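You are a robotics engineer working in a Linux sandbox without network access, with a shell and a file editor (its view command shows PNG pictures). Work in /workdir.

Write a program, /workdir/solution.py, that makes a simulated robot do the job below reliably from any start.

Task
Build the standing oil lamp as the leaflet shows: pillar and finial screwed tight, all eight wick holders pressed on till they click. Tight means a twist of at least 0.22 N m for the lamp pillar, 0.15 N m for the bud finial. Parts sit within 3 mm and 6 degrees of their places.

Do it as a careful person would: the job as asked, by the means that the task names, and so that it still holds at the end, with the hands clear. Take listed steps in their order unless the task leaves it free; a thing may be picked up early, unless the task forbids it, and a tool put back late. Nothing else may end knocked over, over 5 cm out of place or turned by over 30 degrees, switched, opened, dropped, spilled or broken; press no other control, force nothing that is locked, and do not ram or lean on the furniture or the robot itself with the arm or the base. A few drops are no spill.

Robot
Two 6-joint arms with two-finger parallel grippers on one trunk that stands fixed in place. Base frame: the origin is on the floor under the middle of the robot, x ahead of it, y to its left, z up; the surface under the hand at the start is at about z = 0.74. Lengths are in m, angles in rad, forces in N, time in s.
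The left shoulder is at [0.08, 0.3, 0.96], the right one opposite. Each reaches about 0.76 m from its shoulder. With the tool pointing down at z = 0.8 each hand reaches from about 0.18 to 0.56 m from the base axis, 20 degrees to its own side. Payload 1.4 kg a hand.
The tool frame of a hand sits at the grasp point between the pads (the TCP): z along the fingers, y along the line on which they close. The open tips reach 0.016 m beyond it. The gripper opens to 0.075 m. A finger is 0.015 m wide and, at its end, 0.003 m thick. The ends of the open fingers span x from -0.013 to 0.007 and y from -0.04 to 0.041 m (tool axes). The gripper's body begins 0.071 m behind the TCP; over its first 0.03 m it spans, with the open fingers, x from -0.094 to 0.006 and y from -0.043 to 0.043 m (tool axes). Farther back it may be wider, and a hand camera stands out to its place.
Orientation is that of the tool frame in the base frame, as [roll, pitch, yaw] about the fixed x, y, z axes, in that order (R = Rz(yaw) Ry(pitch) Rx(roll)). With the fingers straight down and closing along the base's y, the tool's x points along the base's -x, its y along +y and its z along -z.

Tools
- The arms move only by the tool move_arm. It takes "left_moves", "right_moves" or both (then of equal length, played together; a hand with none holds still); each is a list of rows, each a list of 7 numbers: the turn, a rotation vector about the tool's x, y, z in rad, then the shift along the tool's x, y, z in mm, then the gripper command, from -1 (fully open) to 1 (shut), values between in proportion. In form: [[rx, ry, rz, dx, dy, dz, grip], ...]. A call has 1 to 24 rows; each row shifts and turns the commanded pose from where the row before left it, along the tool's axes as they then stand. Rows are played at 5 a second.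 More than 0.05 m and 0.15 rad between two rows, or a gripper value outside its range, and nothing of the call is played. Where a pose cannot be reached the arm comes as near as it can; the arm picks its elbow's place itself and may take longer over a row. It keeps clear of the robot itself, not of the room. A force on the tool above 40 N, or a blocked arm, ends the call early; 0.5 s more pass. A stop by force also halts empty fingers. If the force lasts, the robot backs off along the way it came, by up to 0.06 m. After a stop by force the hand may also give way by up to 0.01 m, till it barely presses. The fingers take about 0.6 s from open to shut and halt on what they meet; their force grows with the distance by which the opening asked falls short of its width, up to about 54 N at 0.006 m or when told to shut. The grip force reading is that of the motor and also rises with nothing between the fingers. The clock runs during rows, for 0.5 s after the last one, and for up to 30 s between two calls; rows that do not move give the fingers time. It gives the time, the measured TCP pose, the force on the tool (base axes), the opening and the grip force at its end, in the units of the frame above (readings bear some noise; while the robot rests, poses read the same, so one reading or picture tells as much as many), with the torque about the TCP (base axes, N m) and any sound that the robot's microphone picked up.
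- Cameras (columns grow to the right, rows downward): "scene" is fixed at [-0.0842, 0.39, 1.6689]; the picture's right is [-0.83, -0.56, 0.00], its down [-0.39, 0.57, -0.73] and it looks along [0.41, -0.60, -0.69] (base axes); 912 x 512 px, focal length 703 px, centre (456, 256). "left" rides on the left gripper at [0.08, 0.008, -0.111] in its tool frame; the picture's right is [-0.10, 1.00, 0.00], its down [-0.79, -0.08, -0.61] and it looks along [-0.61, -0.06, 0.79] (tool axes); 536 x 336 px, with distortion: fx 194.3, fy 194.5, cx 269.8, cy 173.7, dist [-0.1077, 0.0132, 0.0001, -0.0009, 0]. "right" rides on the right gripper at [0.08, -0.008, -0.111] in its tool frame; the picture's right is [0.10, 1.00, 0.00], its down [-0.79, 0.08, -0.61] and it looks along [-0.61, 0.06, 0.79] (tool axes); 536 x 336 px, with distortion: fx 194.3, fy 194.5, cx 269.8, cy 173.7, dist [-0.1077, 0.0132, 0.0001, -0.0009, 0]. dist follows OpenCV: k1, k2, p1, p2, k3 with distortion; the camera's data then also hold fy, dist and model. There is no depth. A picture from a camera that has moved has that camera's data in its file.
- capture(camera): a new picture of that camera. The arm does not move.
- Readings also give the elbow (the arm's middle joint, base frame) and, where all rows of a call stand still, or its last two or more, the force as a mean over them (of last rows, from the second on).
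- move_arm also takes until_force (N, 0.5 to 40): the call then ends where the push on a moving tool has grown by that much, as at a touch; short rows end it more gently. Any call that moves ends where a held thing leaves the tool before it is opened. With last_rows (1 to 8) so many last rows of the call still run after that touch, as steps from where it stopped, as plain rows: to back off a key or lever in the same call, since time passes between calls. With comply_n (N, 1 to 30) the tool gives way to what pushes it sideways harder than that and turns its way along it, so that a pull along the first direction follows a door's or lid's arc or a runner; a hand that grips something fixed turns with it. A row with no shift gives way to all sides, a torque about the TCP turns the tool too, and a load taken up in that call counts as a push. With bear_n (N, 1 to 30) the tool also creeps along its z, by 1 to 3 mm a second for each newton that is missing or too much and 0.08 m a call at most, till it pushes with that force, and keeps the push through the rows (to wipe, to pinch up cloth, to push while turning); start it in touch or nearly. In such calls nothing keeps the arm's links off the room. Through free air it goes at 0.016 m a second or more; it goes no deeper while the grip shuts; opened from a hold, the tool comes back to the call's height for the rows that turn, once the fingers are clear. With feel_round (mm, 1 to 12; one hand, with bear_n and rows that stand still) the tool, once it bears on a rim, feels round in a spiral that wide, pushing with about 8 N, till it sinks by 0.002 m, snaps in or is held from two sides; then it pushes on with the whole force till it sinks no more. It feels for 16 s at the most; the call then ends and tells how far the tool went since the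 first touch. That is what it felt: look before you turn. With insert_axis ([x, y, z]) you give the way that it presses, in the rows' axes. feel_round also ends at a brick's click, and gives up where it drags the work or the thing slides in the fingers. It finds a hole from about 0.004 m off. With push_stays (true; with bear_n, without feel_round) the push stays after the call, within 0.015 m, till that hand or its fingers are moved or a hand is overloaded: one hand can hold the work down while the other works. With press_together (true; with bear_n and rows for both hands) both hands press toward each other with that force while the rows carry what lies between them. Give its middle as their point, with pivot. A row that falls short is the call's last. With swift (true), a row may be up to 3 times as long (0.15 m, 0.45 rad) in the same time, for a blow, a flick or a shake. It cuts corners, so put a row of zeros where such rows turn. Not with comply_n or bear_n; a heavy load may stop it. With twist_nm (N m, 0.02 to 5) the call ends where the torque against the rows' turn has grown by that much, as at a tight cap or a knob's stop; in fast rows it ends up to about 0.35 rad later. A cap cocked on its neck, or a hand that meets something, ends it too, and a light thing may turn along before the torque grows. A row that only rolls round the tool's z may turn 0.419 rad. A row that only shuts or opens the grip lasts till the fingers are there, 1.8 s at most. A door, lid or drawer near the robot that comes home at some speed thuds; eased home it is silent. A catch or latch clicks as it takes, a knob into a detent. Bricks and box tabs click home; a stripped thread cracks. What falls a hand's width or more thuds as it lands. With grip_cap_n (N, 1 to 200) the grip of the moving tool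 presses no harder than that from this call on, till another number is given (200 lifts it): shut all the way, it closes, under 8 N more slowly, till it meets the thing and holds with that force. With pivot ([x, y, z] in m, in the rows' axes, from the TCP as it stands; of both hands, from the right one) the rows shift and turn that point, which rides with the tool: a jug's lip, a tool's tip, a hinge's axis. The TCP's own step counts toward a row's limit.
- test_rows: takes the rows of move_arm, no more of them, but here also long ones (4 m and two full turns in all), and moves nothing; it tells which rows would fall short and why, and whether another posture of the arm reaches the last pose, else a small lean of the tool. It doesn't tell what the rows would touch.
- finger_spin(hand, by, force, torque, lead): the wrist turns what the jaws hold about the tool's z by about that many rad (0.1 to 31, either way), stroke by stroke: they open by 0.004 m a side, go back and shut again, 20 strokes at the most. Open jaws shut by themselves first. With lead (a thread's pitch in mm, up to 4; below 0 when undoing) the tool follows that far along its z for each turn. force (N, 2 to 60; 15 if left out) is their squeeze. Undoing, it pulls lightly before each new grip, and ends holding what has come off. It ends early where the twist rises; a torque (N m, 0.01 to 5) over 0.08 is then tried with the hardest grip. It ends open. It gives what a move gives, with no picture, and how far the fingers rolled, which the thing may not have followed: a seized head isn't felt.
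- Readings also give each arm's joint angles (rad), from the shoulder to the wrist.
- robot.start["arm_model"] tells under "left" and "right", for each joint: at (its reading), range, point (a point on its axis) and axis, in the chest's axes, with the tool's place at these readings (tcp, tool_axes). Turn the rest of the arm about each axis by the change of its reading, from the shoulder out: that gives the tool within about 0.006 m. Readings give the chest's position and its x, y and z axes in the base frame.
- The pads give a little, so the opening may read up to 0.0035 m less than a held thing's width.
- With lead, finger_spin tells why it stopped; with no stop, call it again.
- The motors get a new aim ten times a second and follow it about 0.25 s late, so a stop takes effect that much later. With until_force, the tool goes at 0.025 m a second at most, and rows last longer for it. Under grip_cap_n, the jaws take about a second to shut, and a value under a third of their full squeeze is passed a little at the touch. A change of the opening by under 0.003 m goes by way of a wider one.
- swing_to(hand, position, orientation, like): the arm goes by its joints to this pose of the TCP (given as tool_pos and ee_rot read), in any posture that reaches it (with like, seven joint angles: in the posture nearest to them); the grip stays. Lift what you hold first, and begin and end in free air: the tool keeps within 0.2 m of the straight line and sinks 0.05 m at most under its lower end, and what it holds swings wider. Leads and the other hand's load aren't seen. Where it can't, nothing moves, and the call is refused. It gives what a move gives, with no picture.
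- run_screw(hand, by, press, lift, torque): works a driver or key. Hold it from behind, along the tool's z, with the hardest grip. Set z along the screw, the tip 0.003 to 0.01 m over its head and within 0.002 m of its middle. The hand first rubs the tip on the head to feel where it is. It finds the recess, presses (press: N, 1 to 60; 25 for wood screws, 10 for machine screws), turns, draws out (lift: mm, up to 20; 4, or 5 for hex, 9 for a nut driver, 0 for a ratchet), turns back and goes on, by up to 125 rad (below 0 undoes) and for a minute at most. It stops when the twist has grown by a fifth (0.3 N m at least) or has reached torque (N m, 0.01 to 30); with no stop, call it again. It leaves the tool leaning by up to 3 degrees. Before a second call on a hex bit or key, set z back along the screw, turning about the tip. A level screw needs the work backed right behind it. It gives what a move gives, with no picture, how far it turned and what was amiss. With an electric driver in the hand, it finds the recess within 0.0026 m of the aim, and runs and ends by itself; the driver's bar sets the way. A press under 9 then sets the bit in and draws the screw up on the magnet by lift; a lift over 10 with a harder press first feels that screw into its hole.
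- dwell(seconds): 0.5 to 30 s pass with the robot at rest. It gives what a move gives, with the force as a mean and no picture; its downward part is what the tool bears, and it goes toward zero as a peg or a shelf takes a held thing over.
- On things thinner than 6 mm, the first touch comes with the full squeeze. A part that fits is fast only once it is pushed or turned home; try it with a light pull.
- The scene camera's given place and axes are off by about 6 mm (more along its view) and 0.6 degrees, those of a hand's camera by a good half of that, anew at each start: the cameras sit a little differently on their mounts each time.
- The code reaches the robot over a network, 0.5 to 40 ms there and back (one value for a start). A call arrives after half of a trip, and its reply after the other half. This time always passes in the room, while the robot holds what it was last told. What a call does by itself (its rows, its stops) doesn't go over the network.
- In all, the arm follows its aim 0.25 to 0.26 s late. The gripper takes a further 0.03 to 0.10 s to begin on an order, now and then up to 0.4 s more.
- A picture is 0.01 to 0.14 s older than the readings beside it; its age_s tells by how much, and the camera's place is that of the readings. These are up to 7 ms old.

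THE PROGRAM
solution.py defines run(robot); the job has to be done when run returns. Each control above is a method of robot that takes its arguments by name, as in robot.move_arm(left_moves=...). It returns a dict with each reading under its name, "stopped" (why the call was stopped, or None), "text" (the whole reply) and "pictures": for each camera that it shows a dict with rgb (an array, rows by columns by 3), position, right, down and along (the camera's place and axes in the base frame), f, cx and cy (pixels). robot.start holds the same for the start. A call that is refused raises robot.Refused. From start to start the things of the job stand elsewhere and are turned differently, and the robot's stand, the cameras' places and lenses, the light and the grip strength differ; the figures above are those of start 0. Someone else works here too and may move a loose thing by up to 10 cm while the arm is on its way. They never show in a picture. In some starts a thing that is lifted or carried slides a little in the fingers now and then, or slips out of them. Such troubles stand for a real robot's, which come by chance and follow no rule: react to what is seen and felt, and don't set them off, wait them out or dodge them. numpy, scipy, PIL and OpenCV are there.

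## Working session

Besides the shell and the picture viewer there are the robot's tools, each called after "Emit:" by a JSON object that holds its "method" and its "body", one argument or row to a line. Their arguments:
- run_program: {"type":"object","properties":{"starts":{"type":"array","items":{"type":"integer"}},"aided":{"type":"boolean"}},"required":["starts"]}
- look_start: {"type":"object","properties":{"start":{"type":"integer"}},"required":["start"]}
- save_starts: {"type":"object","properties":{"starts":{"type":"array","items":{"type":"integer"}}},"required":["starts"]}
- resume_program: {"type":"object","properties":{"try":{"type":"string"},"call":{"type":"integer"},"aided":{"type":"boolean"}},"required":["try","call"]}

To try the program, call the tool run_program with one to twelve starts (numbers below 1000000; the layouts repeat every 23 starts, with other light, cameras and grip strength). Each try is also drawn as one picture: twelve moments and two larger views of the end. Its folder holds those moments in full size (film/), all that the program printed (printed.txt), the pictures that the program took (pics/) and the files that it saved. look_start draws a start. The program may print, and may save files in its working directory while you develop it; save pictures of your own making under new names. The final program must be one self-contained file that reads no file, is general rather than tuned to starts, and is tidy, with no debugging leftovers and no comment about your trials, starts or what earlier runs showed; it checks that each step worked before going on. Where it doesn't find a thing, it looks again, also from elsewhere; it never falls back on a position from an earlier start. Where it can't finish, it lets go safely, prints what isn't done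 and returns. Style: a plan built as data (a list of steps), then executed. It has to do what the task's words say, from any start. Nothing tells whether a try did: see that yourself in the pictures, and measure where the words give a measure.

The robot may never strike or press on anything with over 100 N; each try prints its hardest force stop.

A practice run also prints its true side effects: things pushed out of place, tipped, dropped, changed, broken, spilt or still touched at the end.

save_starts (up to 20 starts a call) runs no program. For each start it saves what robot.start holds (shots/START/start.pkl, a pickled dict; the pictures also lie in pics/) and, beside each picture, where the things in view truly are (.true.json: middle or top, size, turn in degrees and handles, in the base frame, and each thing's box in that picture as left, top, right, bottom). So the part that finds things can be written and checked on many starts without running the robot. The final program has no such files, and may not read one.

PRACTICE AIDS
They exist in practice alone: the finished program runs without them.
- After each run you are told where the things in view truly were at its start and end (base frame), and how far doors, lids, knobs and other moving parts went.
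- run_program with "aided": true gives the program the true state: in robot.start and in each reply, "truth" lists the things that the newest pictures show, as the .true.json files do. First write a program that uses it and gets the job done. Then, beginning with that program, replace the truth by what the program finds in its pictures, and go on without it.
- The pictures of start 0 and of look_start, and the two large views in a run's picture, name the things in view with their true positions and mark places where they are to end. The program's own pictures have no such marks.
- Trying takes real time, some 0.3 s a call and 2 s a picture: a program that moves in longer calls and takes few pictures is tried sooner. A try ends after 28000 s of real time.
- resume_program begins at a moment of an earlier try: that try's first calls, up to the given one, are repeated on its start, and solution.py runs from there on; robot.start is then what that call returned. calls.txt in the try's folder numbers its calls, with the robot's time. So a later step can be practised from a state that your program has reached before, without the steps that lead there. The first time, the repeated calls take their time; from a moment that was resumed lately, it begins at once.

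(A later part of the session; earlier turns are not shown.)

View /workdir/view/t.png

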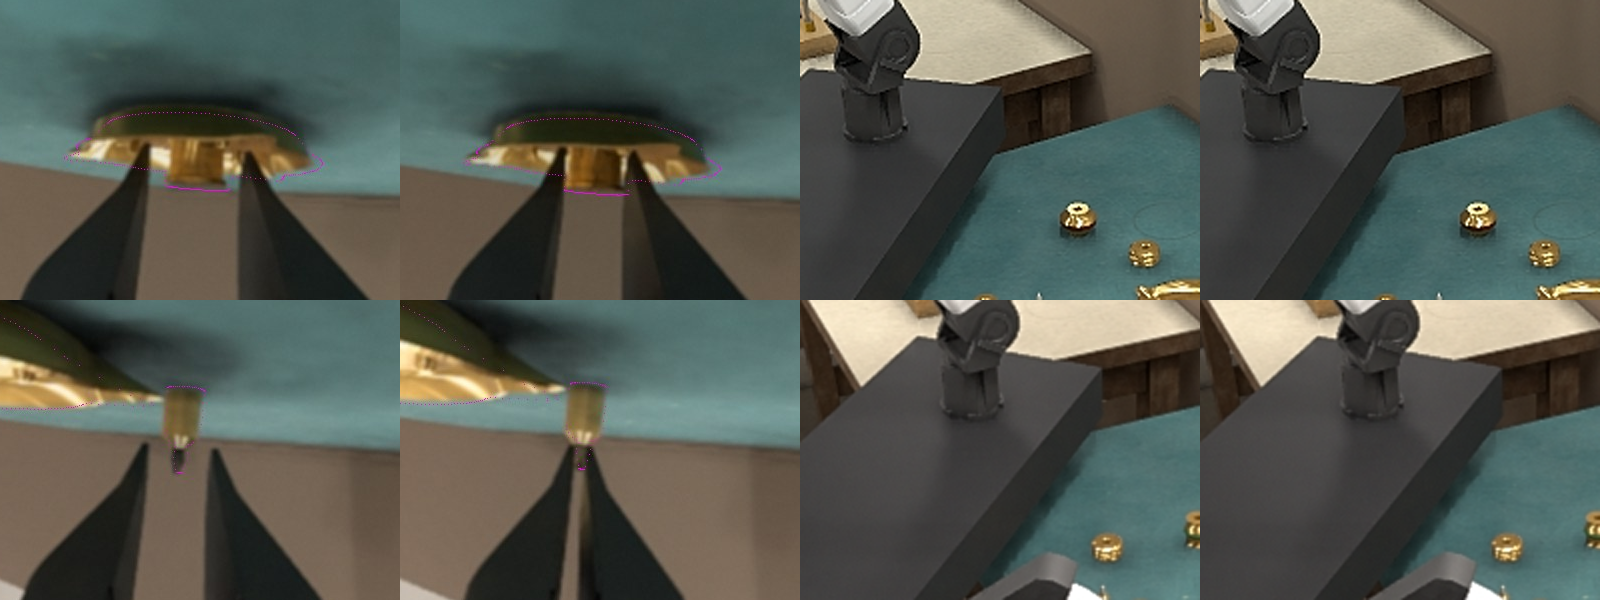

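```bash
cd /workdir; for s in 239 243; do awk '$1>=89 {printf "%s n%s aim %6.2f %6.2f %6.2f | drag %5.2f %5.2f %5.2f | cmd-q %5.2f %5.2f %5.2f | q %6.2f %6.2f %6.2f lead %s %s\n",$1,$2,$4,$5,$6,$10,$11,$12,$16,$17,$18,$4+$10-$16,$5+$11-$17,$6+$12-$18,$21,$23}' runs/043_start$s/joints.txt; echo; done
```

```text
89 n2 aim  71.13  40.32  19.62 | drag  0.15 -0.06  0.36 | cmd-q -0.02  0.31  0.46 | q  71.30  39.95  19.52 lead 0.0 0.0
89 n0 aim  71.13  40.32  19.62 | drag  0.15 -0.06  0.36 | cmd-q -0.02  0.31  0.46 | q  71.30  39.95  19.52 lead 0.0 0.0
90 n7 aim  69.85  49.03  10.85 | drag -0.15  0.06 -0.36 | cmd-q -0.63  0.40 -0.75 | q  70.33  48.68  11.24 lead 0.0 0.0
91 n6 aim  69.37  48.49  10.38 | drag -0.15 -0.06 -0.36 | cmd-q -0.67  0.22 -0.80 | q  69.88  48.21  10.82 lead 0.0 0.0
92 n6 aim  69.09  48.61  10.13 | drag -0.15  0.06 -0.36 | cmd-q -0.47  0.18 -0.77 | q  69.41  48.49  10.55 lead 1.0 3.0
93 n7 aim  82.48  23.01  22.31 | drag  0.15 -0.06  0.36 | cmd-q -1.57  3.95 -1.56 | q  84.19  19.00  24.23 lead 1.0 3.0
96 n6 aim  83.21  22.97  21.63 | drag  0.15 -0.06 -0.36 | cmd-q -2.51  6.06 -3.84 | q  85.87  16.86  25.11 lead 1.0 3.0
97 n6 aim  81.64  26.99  19.18 | drag -0.15  0.06 -0.36 | cmd-q -1.03  2.54 -1.97 | q  82.51  24.51  20.79 lead -0.7 -0.6
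98 n6 aim  81.55  27.50  18.76 | drag -0.15  0.06 -0.36 | cmd-q -1.41  2.37 -2.05 | q  82.81  25.19  20.45 lead -0.9 -2.0
99 n6 aim  82.48  24.94  20.39 | drag  0.15 -0.06  0.36 | cmd-q -1.74  4.00 -1.77 | q  84.36  20.88  22.52 lead 0.3 0.9
100 n6 aim  81.43  27.35  19.04 | drag -0.15  0.06 -0.36 | cmd-q -2.12  3.72 -2.71 | q  83.39  23.68  21.39 lead -0.8 -0.3
101 n6 aim  81.99  25.71  20.11 | drag  0.15 -0.06  0.36 | cmd-q -1.56  3.91 -1.75 | q  83.70  21.74  22.22 lead -0.1 1.9
102 n6 aim  81.11  28.10  18.60 | drag -0.15  0.06 -0.36 | cmd-q -0.89  1.14 -1.24 | q  81.85  27.02  19.48 lead -1.2 -0.7
103 n6 aim  83.21  25.32  19.27 | drag  0.15 -0.06  0.36 | cmd-q -0.40  1.41 -0.30 | q  83.76  23.85  19.94 lead 0.3 1.7
104 n6 aim  84.08  24.97  19.16 | drag  0.15 -0.06 -0.36 | cmd-q -2.86  5.46 -3.18 | q  87.09  19.45  21.98 lead -0.8 -0.7
105 n6 aim  84.32  25.02  18.86 | drag  0.15  0.06 -0.36 | cmd-q -1.54  2.49 -1.92 | q  86.01  22.59  20.42 lead -0.9 1.9
106 n6 aim  84.48  24.93  18.30 | drag  0.15 -0.06 -0.36 | cmd-q -1.29  1.99 -1.87 | q  85.92  22.88  19.82 lead 0.7 4.8
107 n6 aim  85.56  22.83  19.32 | drag  0.15 -0.06  0.36 | cmd-q -0.54  1.43 -0.01 | q  86.25  21.35  19.69 lead 1.5 5.8
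108 n3 aim  86.53  21.58  20.25 | drag  0.15 -0.06  0.36 | cmd-q -1.95  4.71 -1.75 | q  88.64  16.81  22.36 lead 1.5 5.8
109 n6 aim  85.36  22.86  19.49 | drag -0.15  0.06 -0.36 | cmd-q -3.31  6.17 -3.24 | q  88.52  16.75  22.37 lead 1.5 5.8
110 n6 aim  83.49  27.65  16.58 | drag -0.15  0.06 -0.36 | cmd-q -1.50  2.38 -2.23 | q  84.83  25.33  18.45 lead -0.7 3.2
111 n6 aim  85.00  24.65  18.07 | drag  0.15 -0.06  0.36 | cmd-q -0.75  1.93 -0.37 | q  85.89  22.65  18.81 lead 0.8 3.9
112 n6 aim  85.11  24.82  18.30 | drag  0.15  0.06  0.36 | cmd-q -1.11  2.25 -0.75 | q  86.37  22.63  19.40 lead -0.9 0.6
116 n3 aim  85.11  24.82  18.30 | drag  0.15  0.06  0.36 | cmd-q -0.92  1.71 -0.74 | q  86.18  23.17  19.40 lead -0.9 0.6
120 n8 aim  82.16  24.02  22.05 | drag -0.15 -0.06  0.36 | cmd-q -1.61  1.73 -2.50 | q  83.61  22.23  24.91 lead -0.9 0.6

89 n2 aim  65.67  36.52  39.92 | drag  0.15 -0.06  0.36 | cmd-q -0.20  0.85 -0.11 | q  66.02  35.61  40.39 lead 0.0 0.0
89 n0 aim  65.67  36.52  39.92 | drag  0.15 -0.06  0.36 | cmd-q -0.20  0.85 -0.11 | q  66.02  35.61  40.39 lead 0.0 0.0
90 n9 aim  69.19  51.19   1.46 | drag  0.15 -0.06 -0.36 | cmd-q  0.04  0.33 -1.02 | q  69.30  50.80   2.12 lead 0.0 0.0
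91 n7 aim  68.61  50.65   0.98 | drag -0.15 -0.06 -0.36 | cmd-q -0.67  0.88 -1.34 | q  69.13  49.71   1.96 lead 0.0 0.0
92 n6 aim  68.53  50.52   1.20 | drag -0.15 -0.06  0.36 | cmd-q -0.68  0.48 -0.44 | q  69.05  49.97   2.00 lead -0.2 1.3
93 n6 aim  68.31  50.82   0.69 | drag -0.15  0.06 -0.36 | cmd-q -0.77  0.63 -1.01 | q  68.92  50.25   1.34 lead 0.5 3.3
94 n7 aim  76.75  37.64   5.40 | drag  0.15 -0.06  0.36 | cmd-q -0.10  0.84  0.08 | q  77.00  36.74   5.68 lead 0.5 3.3
97 n6 aim  77.24  38.50   4.05 | drag  0.15  0.06 -0.36 | cmd-q -0.62  1.52 -1.77 | q  78.02  37.03   5.45 lead 0.5 3.3
98 n6 aim  77.75  38.51   3.53 | drag  0.15  0.06 -0.36 | cmd-q -0.32  1.25 -1.45 | q  78.23  37.32   4.61 lead 0.5 3.3
99 n6 aim  78.26  39.06   2.47 | drag  0.15  0.06 -0.36 | cmd-q -0.54  1.87 -1.91 | q  78.95  37.25   4.02 lead 0.0 1.5
100 n6 aim  78.75  39.48   1.56 | drag  0.15  0.06 -0.36 | cmd-q -0.57  1.84 -1.73 | q  79.47  37.70   2.94 lead -0.6 0.4
101 n6 aim  79.23  39.70   0.87 | drag  0.15  0.06 -0.36 | cmd-q -0.21  1.30 -1.67 | q  79.59  38.46   2.18 lead -0.9 0.0
102 n6 aim  79.78  39.22   0.79 | drag  0.15 -0.06 -0.36 | cmd-q -0.20  1.17 -1.39 | q  80.12  37.99   1.82 lead -0.6 -0.4
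103 n6 aim  79.90  39.52   0.38 | drag  0.15  0.06 -0.36 | cmd-q -0.34  1.01 -1.48 | q  80.39  38.57   1.50 lead -0.9 -1.2
104 n6 aim  80.22  38.55   1.02 | drag  0.15 -0.06  0.36 | cmd-q -0.29  1.27 -0.10 | q  80.66  37.22   1.48 lead -0.0 0.9
105 n6 aim  80.14  38.88   1.28 | drag -0.15  0.06  0.36 | cmd-q -0.63  0.75  0.13 | q  80.62  38.19   1.51 lead -1.7 -1.5
106 n6 aim  80.19  38.41   1.71 | drag  0.15 -0.06  0.36 | cmd-q -0.34  1.33 -0.26 | q  80.68  37.03   2.33 lead -1.2 0.1
107 n6 aim  80.01  39.13   1.17 | drag -0.15  0.06 -0.36 | cmd-q -0.86  1.48 -1.60 | q  80.72  37.71   2.41 lead -1.9 -1.4
108 n6 aim  80.33  38.03   1.95 | drag  0.15 -0.06  0.36 | cmd-q -0.14  0.27  0.01 | q  80.61  37.70   2.30 lead -0.9 0.5
109 n6 aim  80.59  37.28   2.44 | drag  0.15 -0.06  0.36 | cmd-q -0.34  1.00  0.29 | q  81.08  36.22   2.51 lead -0.1 1.4
110 n6 aim  80.03  38.88   1.39 | drag -0.15  0.06 -0.36 | cmd-q -1.04  1.38 -1.27 | q  80.93  37.56   2.30 lead -1.8 -0.5
111 n6 aim  80.19  37.95   2.16 | drag  0.15 -0.06  0.36 | cmd-q -0.19  0.13  0.43 | q  80.53  37.76   2.09 lead -0.6 2.0
115 n3 aim  80.19  37.95   2.16 | drag  0.15 -0.06  0.36 | cmd-q -0.57  1.45 -0.73 | q  80.92  36.44   3.26 lead -0.6 2.0
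119 n8 aim  76.64  38.23   5.43 | drag -0.15 -0.06  0.36 | cmd-q -1.11  1.15 -0.32 | q  77.60  37.02   6.11 lead -0.6 2.0
```

```bash
cd /workdir; ls; wc -l src/*; cat solution.py; cat dev/wrapper.py; cat dev/tracer.py
```

```text
dev
pics
runs
shots
solution.py
src
src_018
src_024
src_031
src_040
src_041
start0
view
      0 src/__pycache__
    474 src/a_base.py
    166 src/b_shapes.py
    108 src/c_room.py
    217 src/d_hand.py
    126 src/e_bench.py
    195 src/f_find.py
    141 src/g_plan.py
    214 src/h_scene.py
    551 src/i_build.py
   2192 total
import sys,os
sys.path.insert(0,'/workdir/dev')
import tracer
from tracer import *
def run(robot):
    start=int(os.getcwd().split('start')[-1]) if 'start' in os.getcwd() else None
    foot=next(t for t in robot.start['truth'] if 'foot' in t['name'])['centre']
    if abs(foot[1]+0.164)<0.002: return tracer.run(robot,last=5)
    tracer.run(robot,last=1); R=tracer.R; k,n,b=load('ck1.pkl')
    shape=THREE_DISH if abs(foot[1]-0.052)<0.003 else HOLDER
    shut=Hand.shut
    def shots(s,tag):
        v=b.look(s); overlay(v,b.others(),'ov/%s%d.jpg'%(tag,v.n)); R.capture(camera='scene'); log(tag,v.n,fmt(s.tool),s.q/DEG,[(t['name'][:5],t['centre']) for t in R.truth if t['centre'][0]>.7])
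    def shut_(s,w):
        sl=s.slack; shots(s,'pre'); s.slack=sl
        try: shut(s,w)
        finally: shots(s,'post')
    Hand.shut=shut_
    thing=max((t for t in b.loose if t.shape is shape),key=lambda t:t.position[0]); log('thing',fmt(thing))
    goal=b.goal(shape,b.seat(.1,0),.03)
    try:
        m=b.next_move([thing],b.hands,goal); b.inspect(m.hand,thing); m=b.next_move([thing],[m.hand],goal); log('grasp',m.grasp[:3,3]*1e3,m.width); b.pick(m); print('picked')
    except Trouble as e: print('TROUBLE',e)
import sys
sys.path.insert(0,'/workdir/dev')
import tracer
def run(robot):
    tracer.run(robot,attempts=3)
"""Development wrapper: logs, checkpoints, overlays."""
import sys,pickle,time,os,io,traceback,functools
sys.path.insert(0,'/workdir/src')
import i_build as B
from i_build import *
import f_find,h_scene,d_hand
np.set_printoptions(precision=1,suppress=True,linewidth=200)
LOG=None; R=None; DEPTH=[0]; T0=time.time()
def log(*a):
    if LOG: print('%4d %4.0f'%(R.n,time.time()-T0),' '*DEPTH[0]+' '.join(str(x) for x in a),file=LOG,flush=True)
def fmt(x):
    if isinstance(x,Thing): return '%s@%s/%.0f'%(x.shape.name[:6],np.round(x.position*1e3,1),x.yaw/DEG)
    if isinstance(x,Shape): return x.name[:6]
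    if isinstance(x,Hand): return x.side[0].upper()
    if isinstance(x,Move): return 'Move(%s %s %s c%.1f tilt%.0f)'%('final' if x.final else 'brush' if x.end is None else 'relay',fmt(x.hand),fmt(x.thing),x.cost,np.arccos(-x.grasp[2,2])/DEG)
    if isinstance(x,np.ndarray) and x.shape==(4,4): return 'T%s/t%.0f'%(np.round(x[:3,3]*1e3,1),np.arccos(min(1,abs(x[2,2])))/DEG)
    if isinstance(x,(float,np.floating)): return '%.4g'%x
    if isinstance(x,View): return 'v%s'%getattr(x,'n','?')
    if isinstance(x,(list,tuple)): return '['+' '.join(fmt(y) for y in x[:4])+(' ..' if len(x)>4 else '')+']'
    if isinstance(x,np.ndarray): return str(np.round(x,3)) if x.size<5 else 'arr'
    if isinstance(x,(bool,int,str,type(None))): return str(x)
    return '.'
def wrap_(cls,name,before=True,extra=None):
    f=getattr(cls,name)
    @functools.wraps(f)
    def g(self,*a,**k):
        head='%s(%s)'%(name,' '.join(map(fmt,a)))
        if before: log(head)
        DEPTH[0]+=1
        try: r=f(self,*a,**k)
        finally: DEPTH[0]-=1
        if extra or not before: log(head if not before else '/'+name,'->',fmt(r),extra(self,r,*a) if extra else '')
        return r
    setattr(cls,name,g)
class Robot:
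    def __init__(s,r,n=0): s.r,s.start,s.n,s.truth,s.Refused=r,r.start,n,r.start.get('truth'),r.Refused; s.M=open('moves.txt','w')
    def __getattr__(s,k):
        f=getattr(s.r,k)
        def g(**a):
            s.n+=1; r=f(**a); s.truth=r.get('truth',s.truth)
            if k=='move_arm':
                side=next(iter(a))[:-6]
                print(s.n,side[0],len(a[side+'_moves']),np.array(r[side+'_tool_pos'])*1e3,'F',r[side+'_wrist_force'],'T',r[side+'_wrist_torque'],'g%.1f'%(1e3*r[side+'_finger_gap']),r['stopped'] or '',r.get('heard',''),file=s.M,flush=True)
                if r['stopped'] or r.get('heard'): log('!!',r['stopped'],r.get('heard'))
            return r
        return g
def overlay(view,things,name):
    im=cv2.resize(np.uint8(view.rgb[...,::-1]),None,fx=2,fy=2,interpolation=cv2.INTER_CUBIC)
    for t in things:
        if not view.inside(view.project(t.points)).any(): continue
        p=view.project(apply(t.frame,t.shape.outline(view,t.frame)[0]))
        for u,v in np.int32(p*2+1): im[min(v,671),min(u,1071)]=(255,0,255) if t.in_hand is None else (0,0,255)
    cv2.imwrite(name,im,[cv2.IMWRITE_JPEG_QUALITY,88])
class P(pickle.Pickler):
    def persistent_id(s,o): return o.name if isinstance(o,Shape) else 'robot' if isinstance(o,Robot) else None
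class U(pickle.Unpickler):
    def persistent_load(s,i): return R if i=='robot' else next(x for x in SHAPES if x.name==i)
def save(o,f):
    with open(f,'wb') as h: P(h).dump(o)
def load(f): return U(open(f,'rb')).load()
def small(v):
    w=View.__new__(View); w.__dict__={k:x for k,x in v.__dict__.items() if k not in('edges','hand')}; w.rgb=np.uint8(v.rgb); return w
def instrument():
    for n in 'survey inspect pick put_down fetch turn_dish let_go release start_thread follow_lamp'.split(): wrap_(Builder,n)
    for n in 'next_move stroke'.split(): wrap_(Builder,n,False)
    wrap_(Builder,'beak_offset',False,lambda s,r:'%.1f deg; truth %s'%(r/DEG,[(x['name'][:5],x['yaw']) for x in R.truth or [] if 'beaked' in x['name']]))
    wrap_(Builder,'check_seat'); wrap_(Builder,'approach')
    wrap_(Hand,'travel',False,lambda s,r,sp,t:'miss %s'%(s.miss(t)/np.repeat((DEG,MM),3)))
    wrap_(Hand,'settle',False,lambda s,r,t,*a:'miss %s'%(s.miss(t)/np.repeat((DEG,MM),3)))
    wrap_(Hand,'lower',False,lambda s,r,t,*a:'miss %s F%s %s'%(s.miss(t)/np.repeat((DEG,MM),3),s.reply[s.side+'_wrist_force'],'CLICK' if s.clicked else ''))
    wrap_(Hand,'press',False,lambda s,r,*f:'%s F%s'%(np.array(s.reply[s.side+'_tool_pos'])*1e3,s.reply[s.side+'_wrist_force']))
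    play=Hand.play; J=open('joints.txt','w')
    def play_(s,rows):
        try: play(s,rows)
        finally: print(R.n,len(rows),*np.round(np.r_[s.model.solve(s.aim)[0],s.drag,s.model.solve(s.command)[0]-s.q]/DEG,3),*np.round(s.lead[3:]*1e3,1),file=J,flush=True)
    Hand.play=play_
    wrap_(Hand,'shut',False,lambda s,r,w:'gap %.1f'%(s.gap*1e3))
    pic=Hand.picture
    def picture(s):
        v=pic(s); v.n=R.n; return v
    Hand.picture=picture
    wrap_(Builder,'look',False,lambda s,v,h:'slack%s'%(v.slack/DEG*10))
    F=f_find.fit
    def fit_(things,views,*a,**k):
        old=things[0].frame; m=things[0].middle; r=F(things,views,*a,**k)
        if len(things)==1 or things[0].shape.beaks or a[0][0]==0: log('fit',fmt(things[0]),len(things),fmt(views),'share %.2f'%r,'d',(things[0].middle-m)*1e3,'r',rotvec(things[0].frame@inverse(old))/DEG); return r
    h_scene.fit=B.fit=fit_
    def shot(name):
        f=getattr(Builder,name)
        def g(s,*a,**k):
            pre=[(t.shape,t.frame,t.in_hand) for t in s.others()+[h.load for h in s.hands if h.load]]
            r=f(s,*a,**k); views=[x for x in a if isinstance(x,(View,list))][0]; views=views if isinstance(views,list) else [views]
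            things=s.others()+[h.load for h in s.hands if h.load]
            for v in views:
                overlay(v,things,'ov/%d.jpg'%v.n); save((small(v),pre,[(t.shape,t.frame,t.in_hand) for t in things],R.truth),'ov/%d.pkl'%v.n)
            return r
        setattr(Builder,name,g)
    for n in('fit_loose','fit_held','fit_lamp'): shot(n)
    wrap_(Builder,'look_at_lamp',False,lambda s,v,h:'off %s'%((apply(v.offset,s.lamp[-1].middle)-s.lamp[-1].middle)*1e3))
def run(robot,resume=None,last=99,attempts=1):
    global LOG,R
    LOG=open('log.txt','w'); R=Robot(robot); os.makedirs('ov',exist_ok=True); instrument(); first=0
    if resume:
        first,R.n,b=load(resume)
        for h in b.hands: h.__dict__.setdefault('failures',[]); h.__dict__.setdefault('checks',0)
        b.__dict__.setdefault('surveyed',False)
    else: b=Builder(R)
    for k,(name,action,*args) in enumerate(PLAN[:last]):
        if k<first: continue
        if k: save((k,R.n,b),'ck%d.pkl'%k)
        log('=====',k,name); save(R.truth,'truth%d.pkl'%k)
        for attempt in range(attempts):
            try:
                if attempt: b.let_go(); b.survey()
                getattr(b,action.__name__)(*args); break
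            except Trouble as e:
                log('TROUBLE',e); print(k,name,'TROUBLE',e,'call',R.n); save((k,R.n,b),'fail.pkl')
            except Exception:
                log(traceback.format_exc()); print(traceback.format_exc()[-900:]); return
        else: return
    save((last,R.n,b),'ck%d.pkl'%min(last,len(PLAN))); save(R.truth,'truth_end.pkl'); print('done',R.n,'calls %.0f s, cpu %.0f'%(time.time()-T0,time.process_time()))wc: src/__pycache__: Is a directory
```

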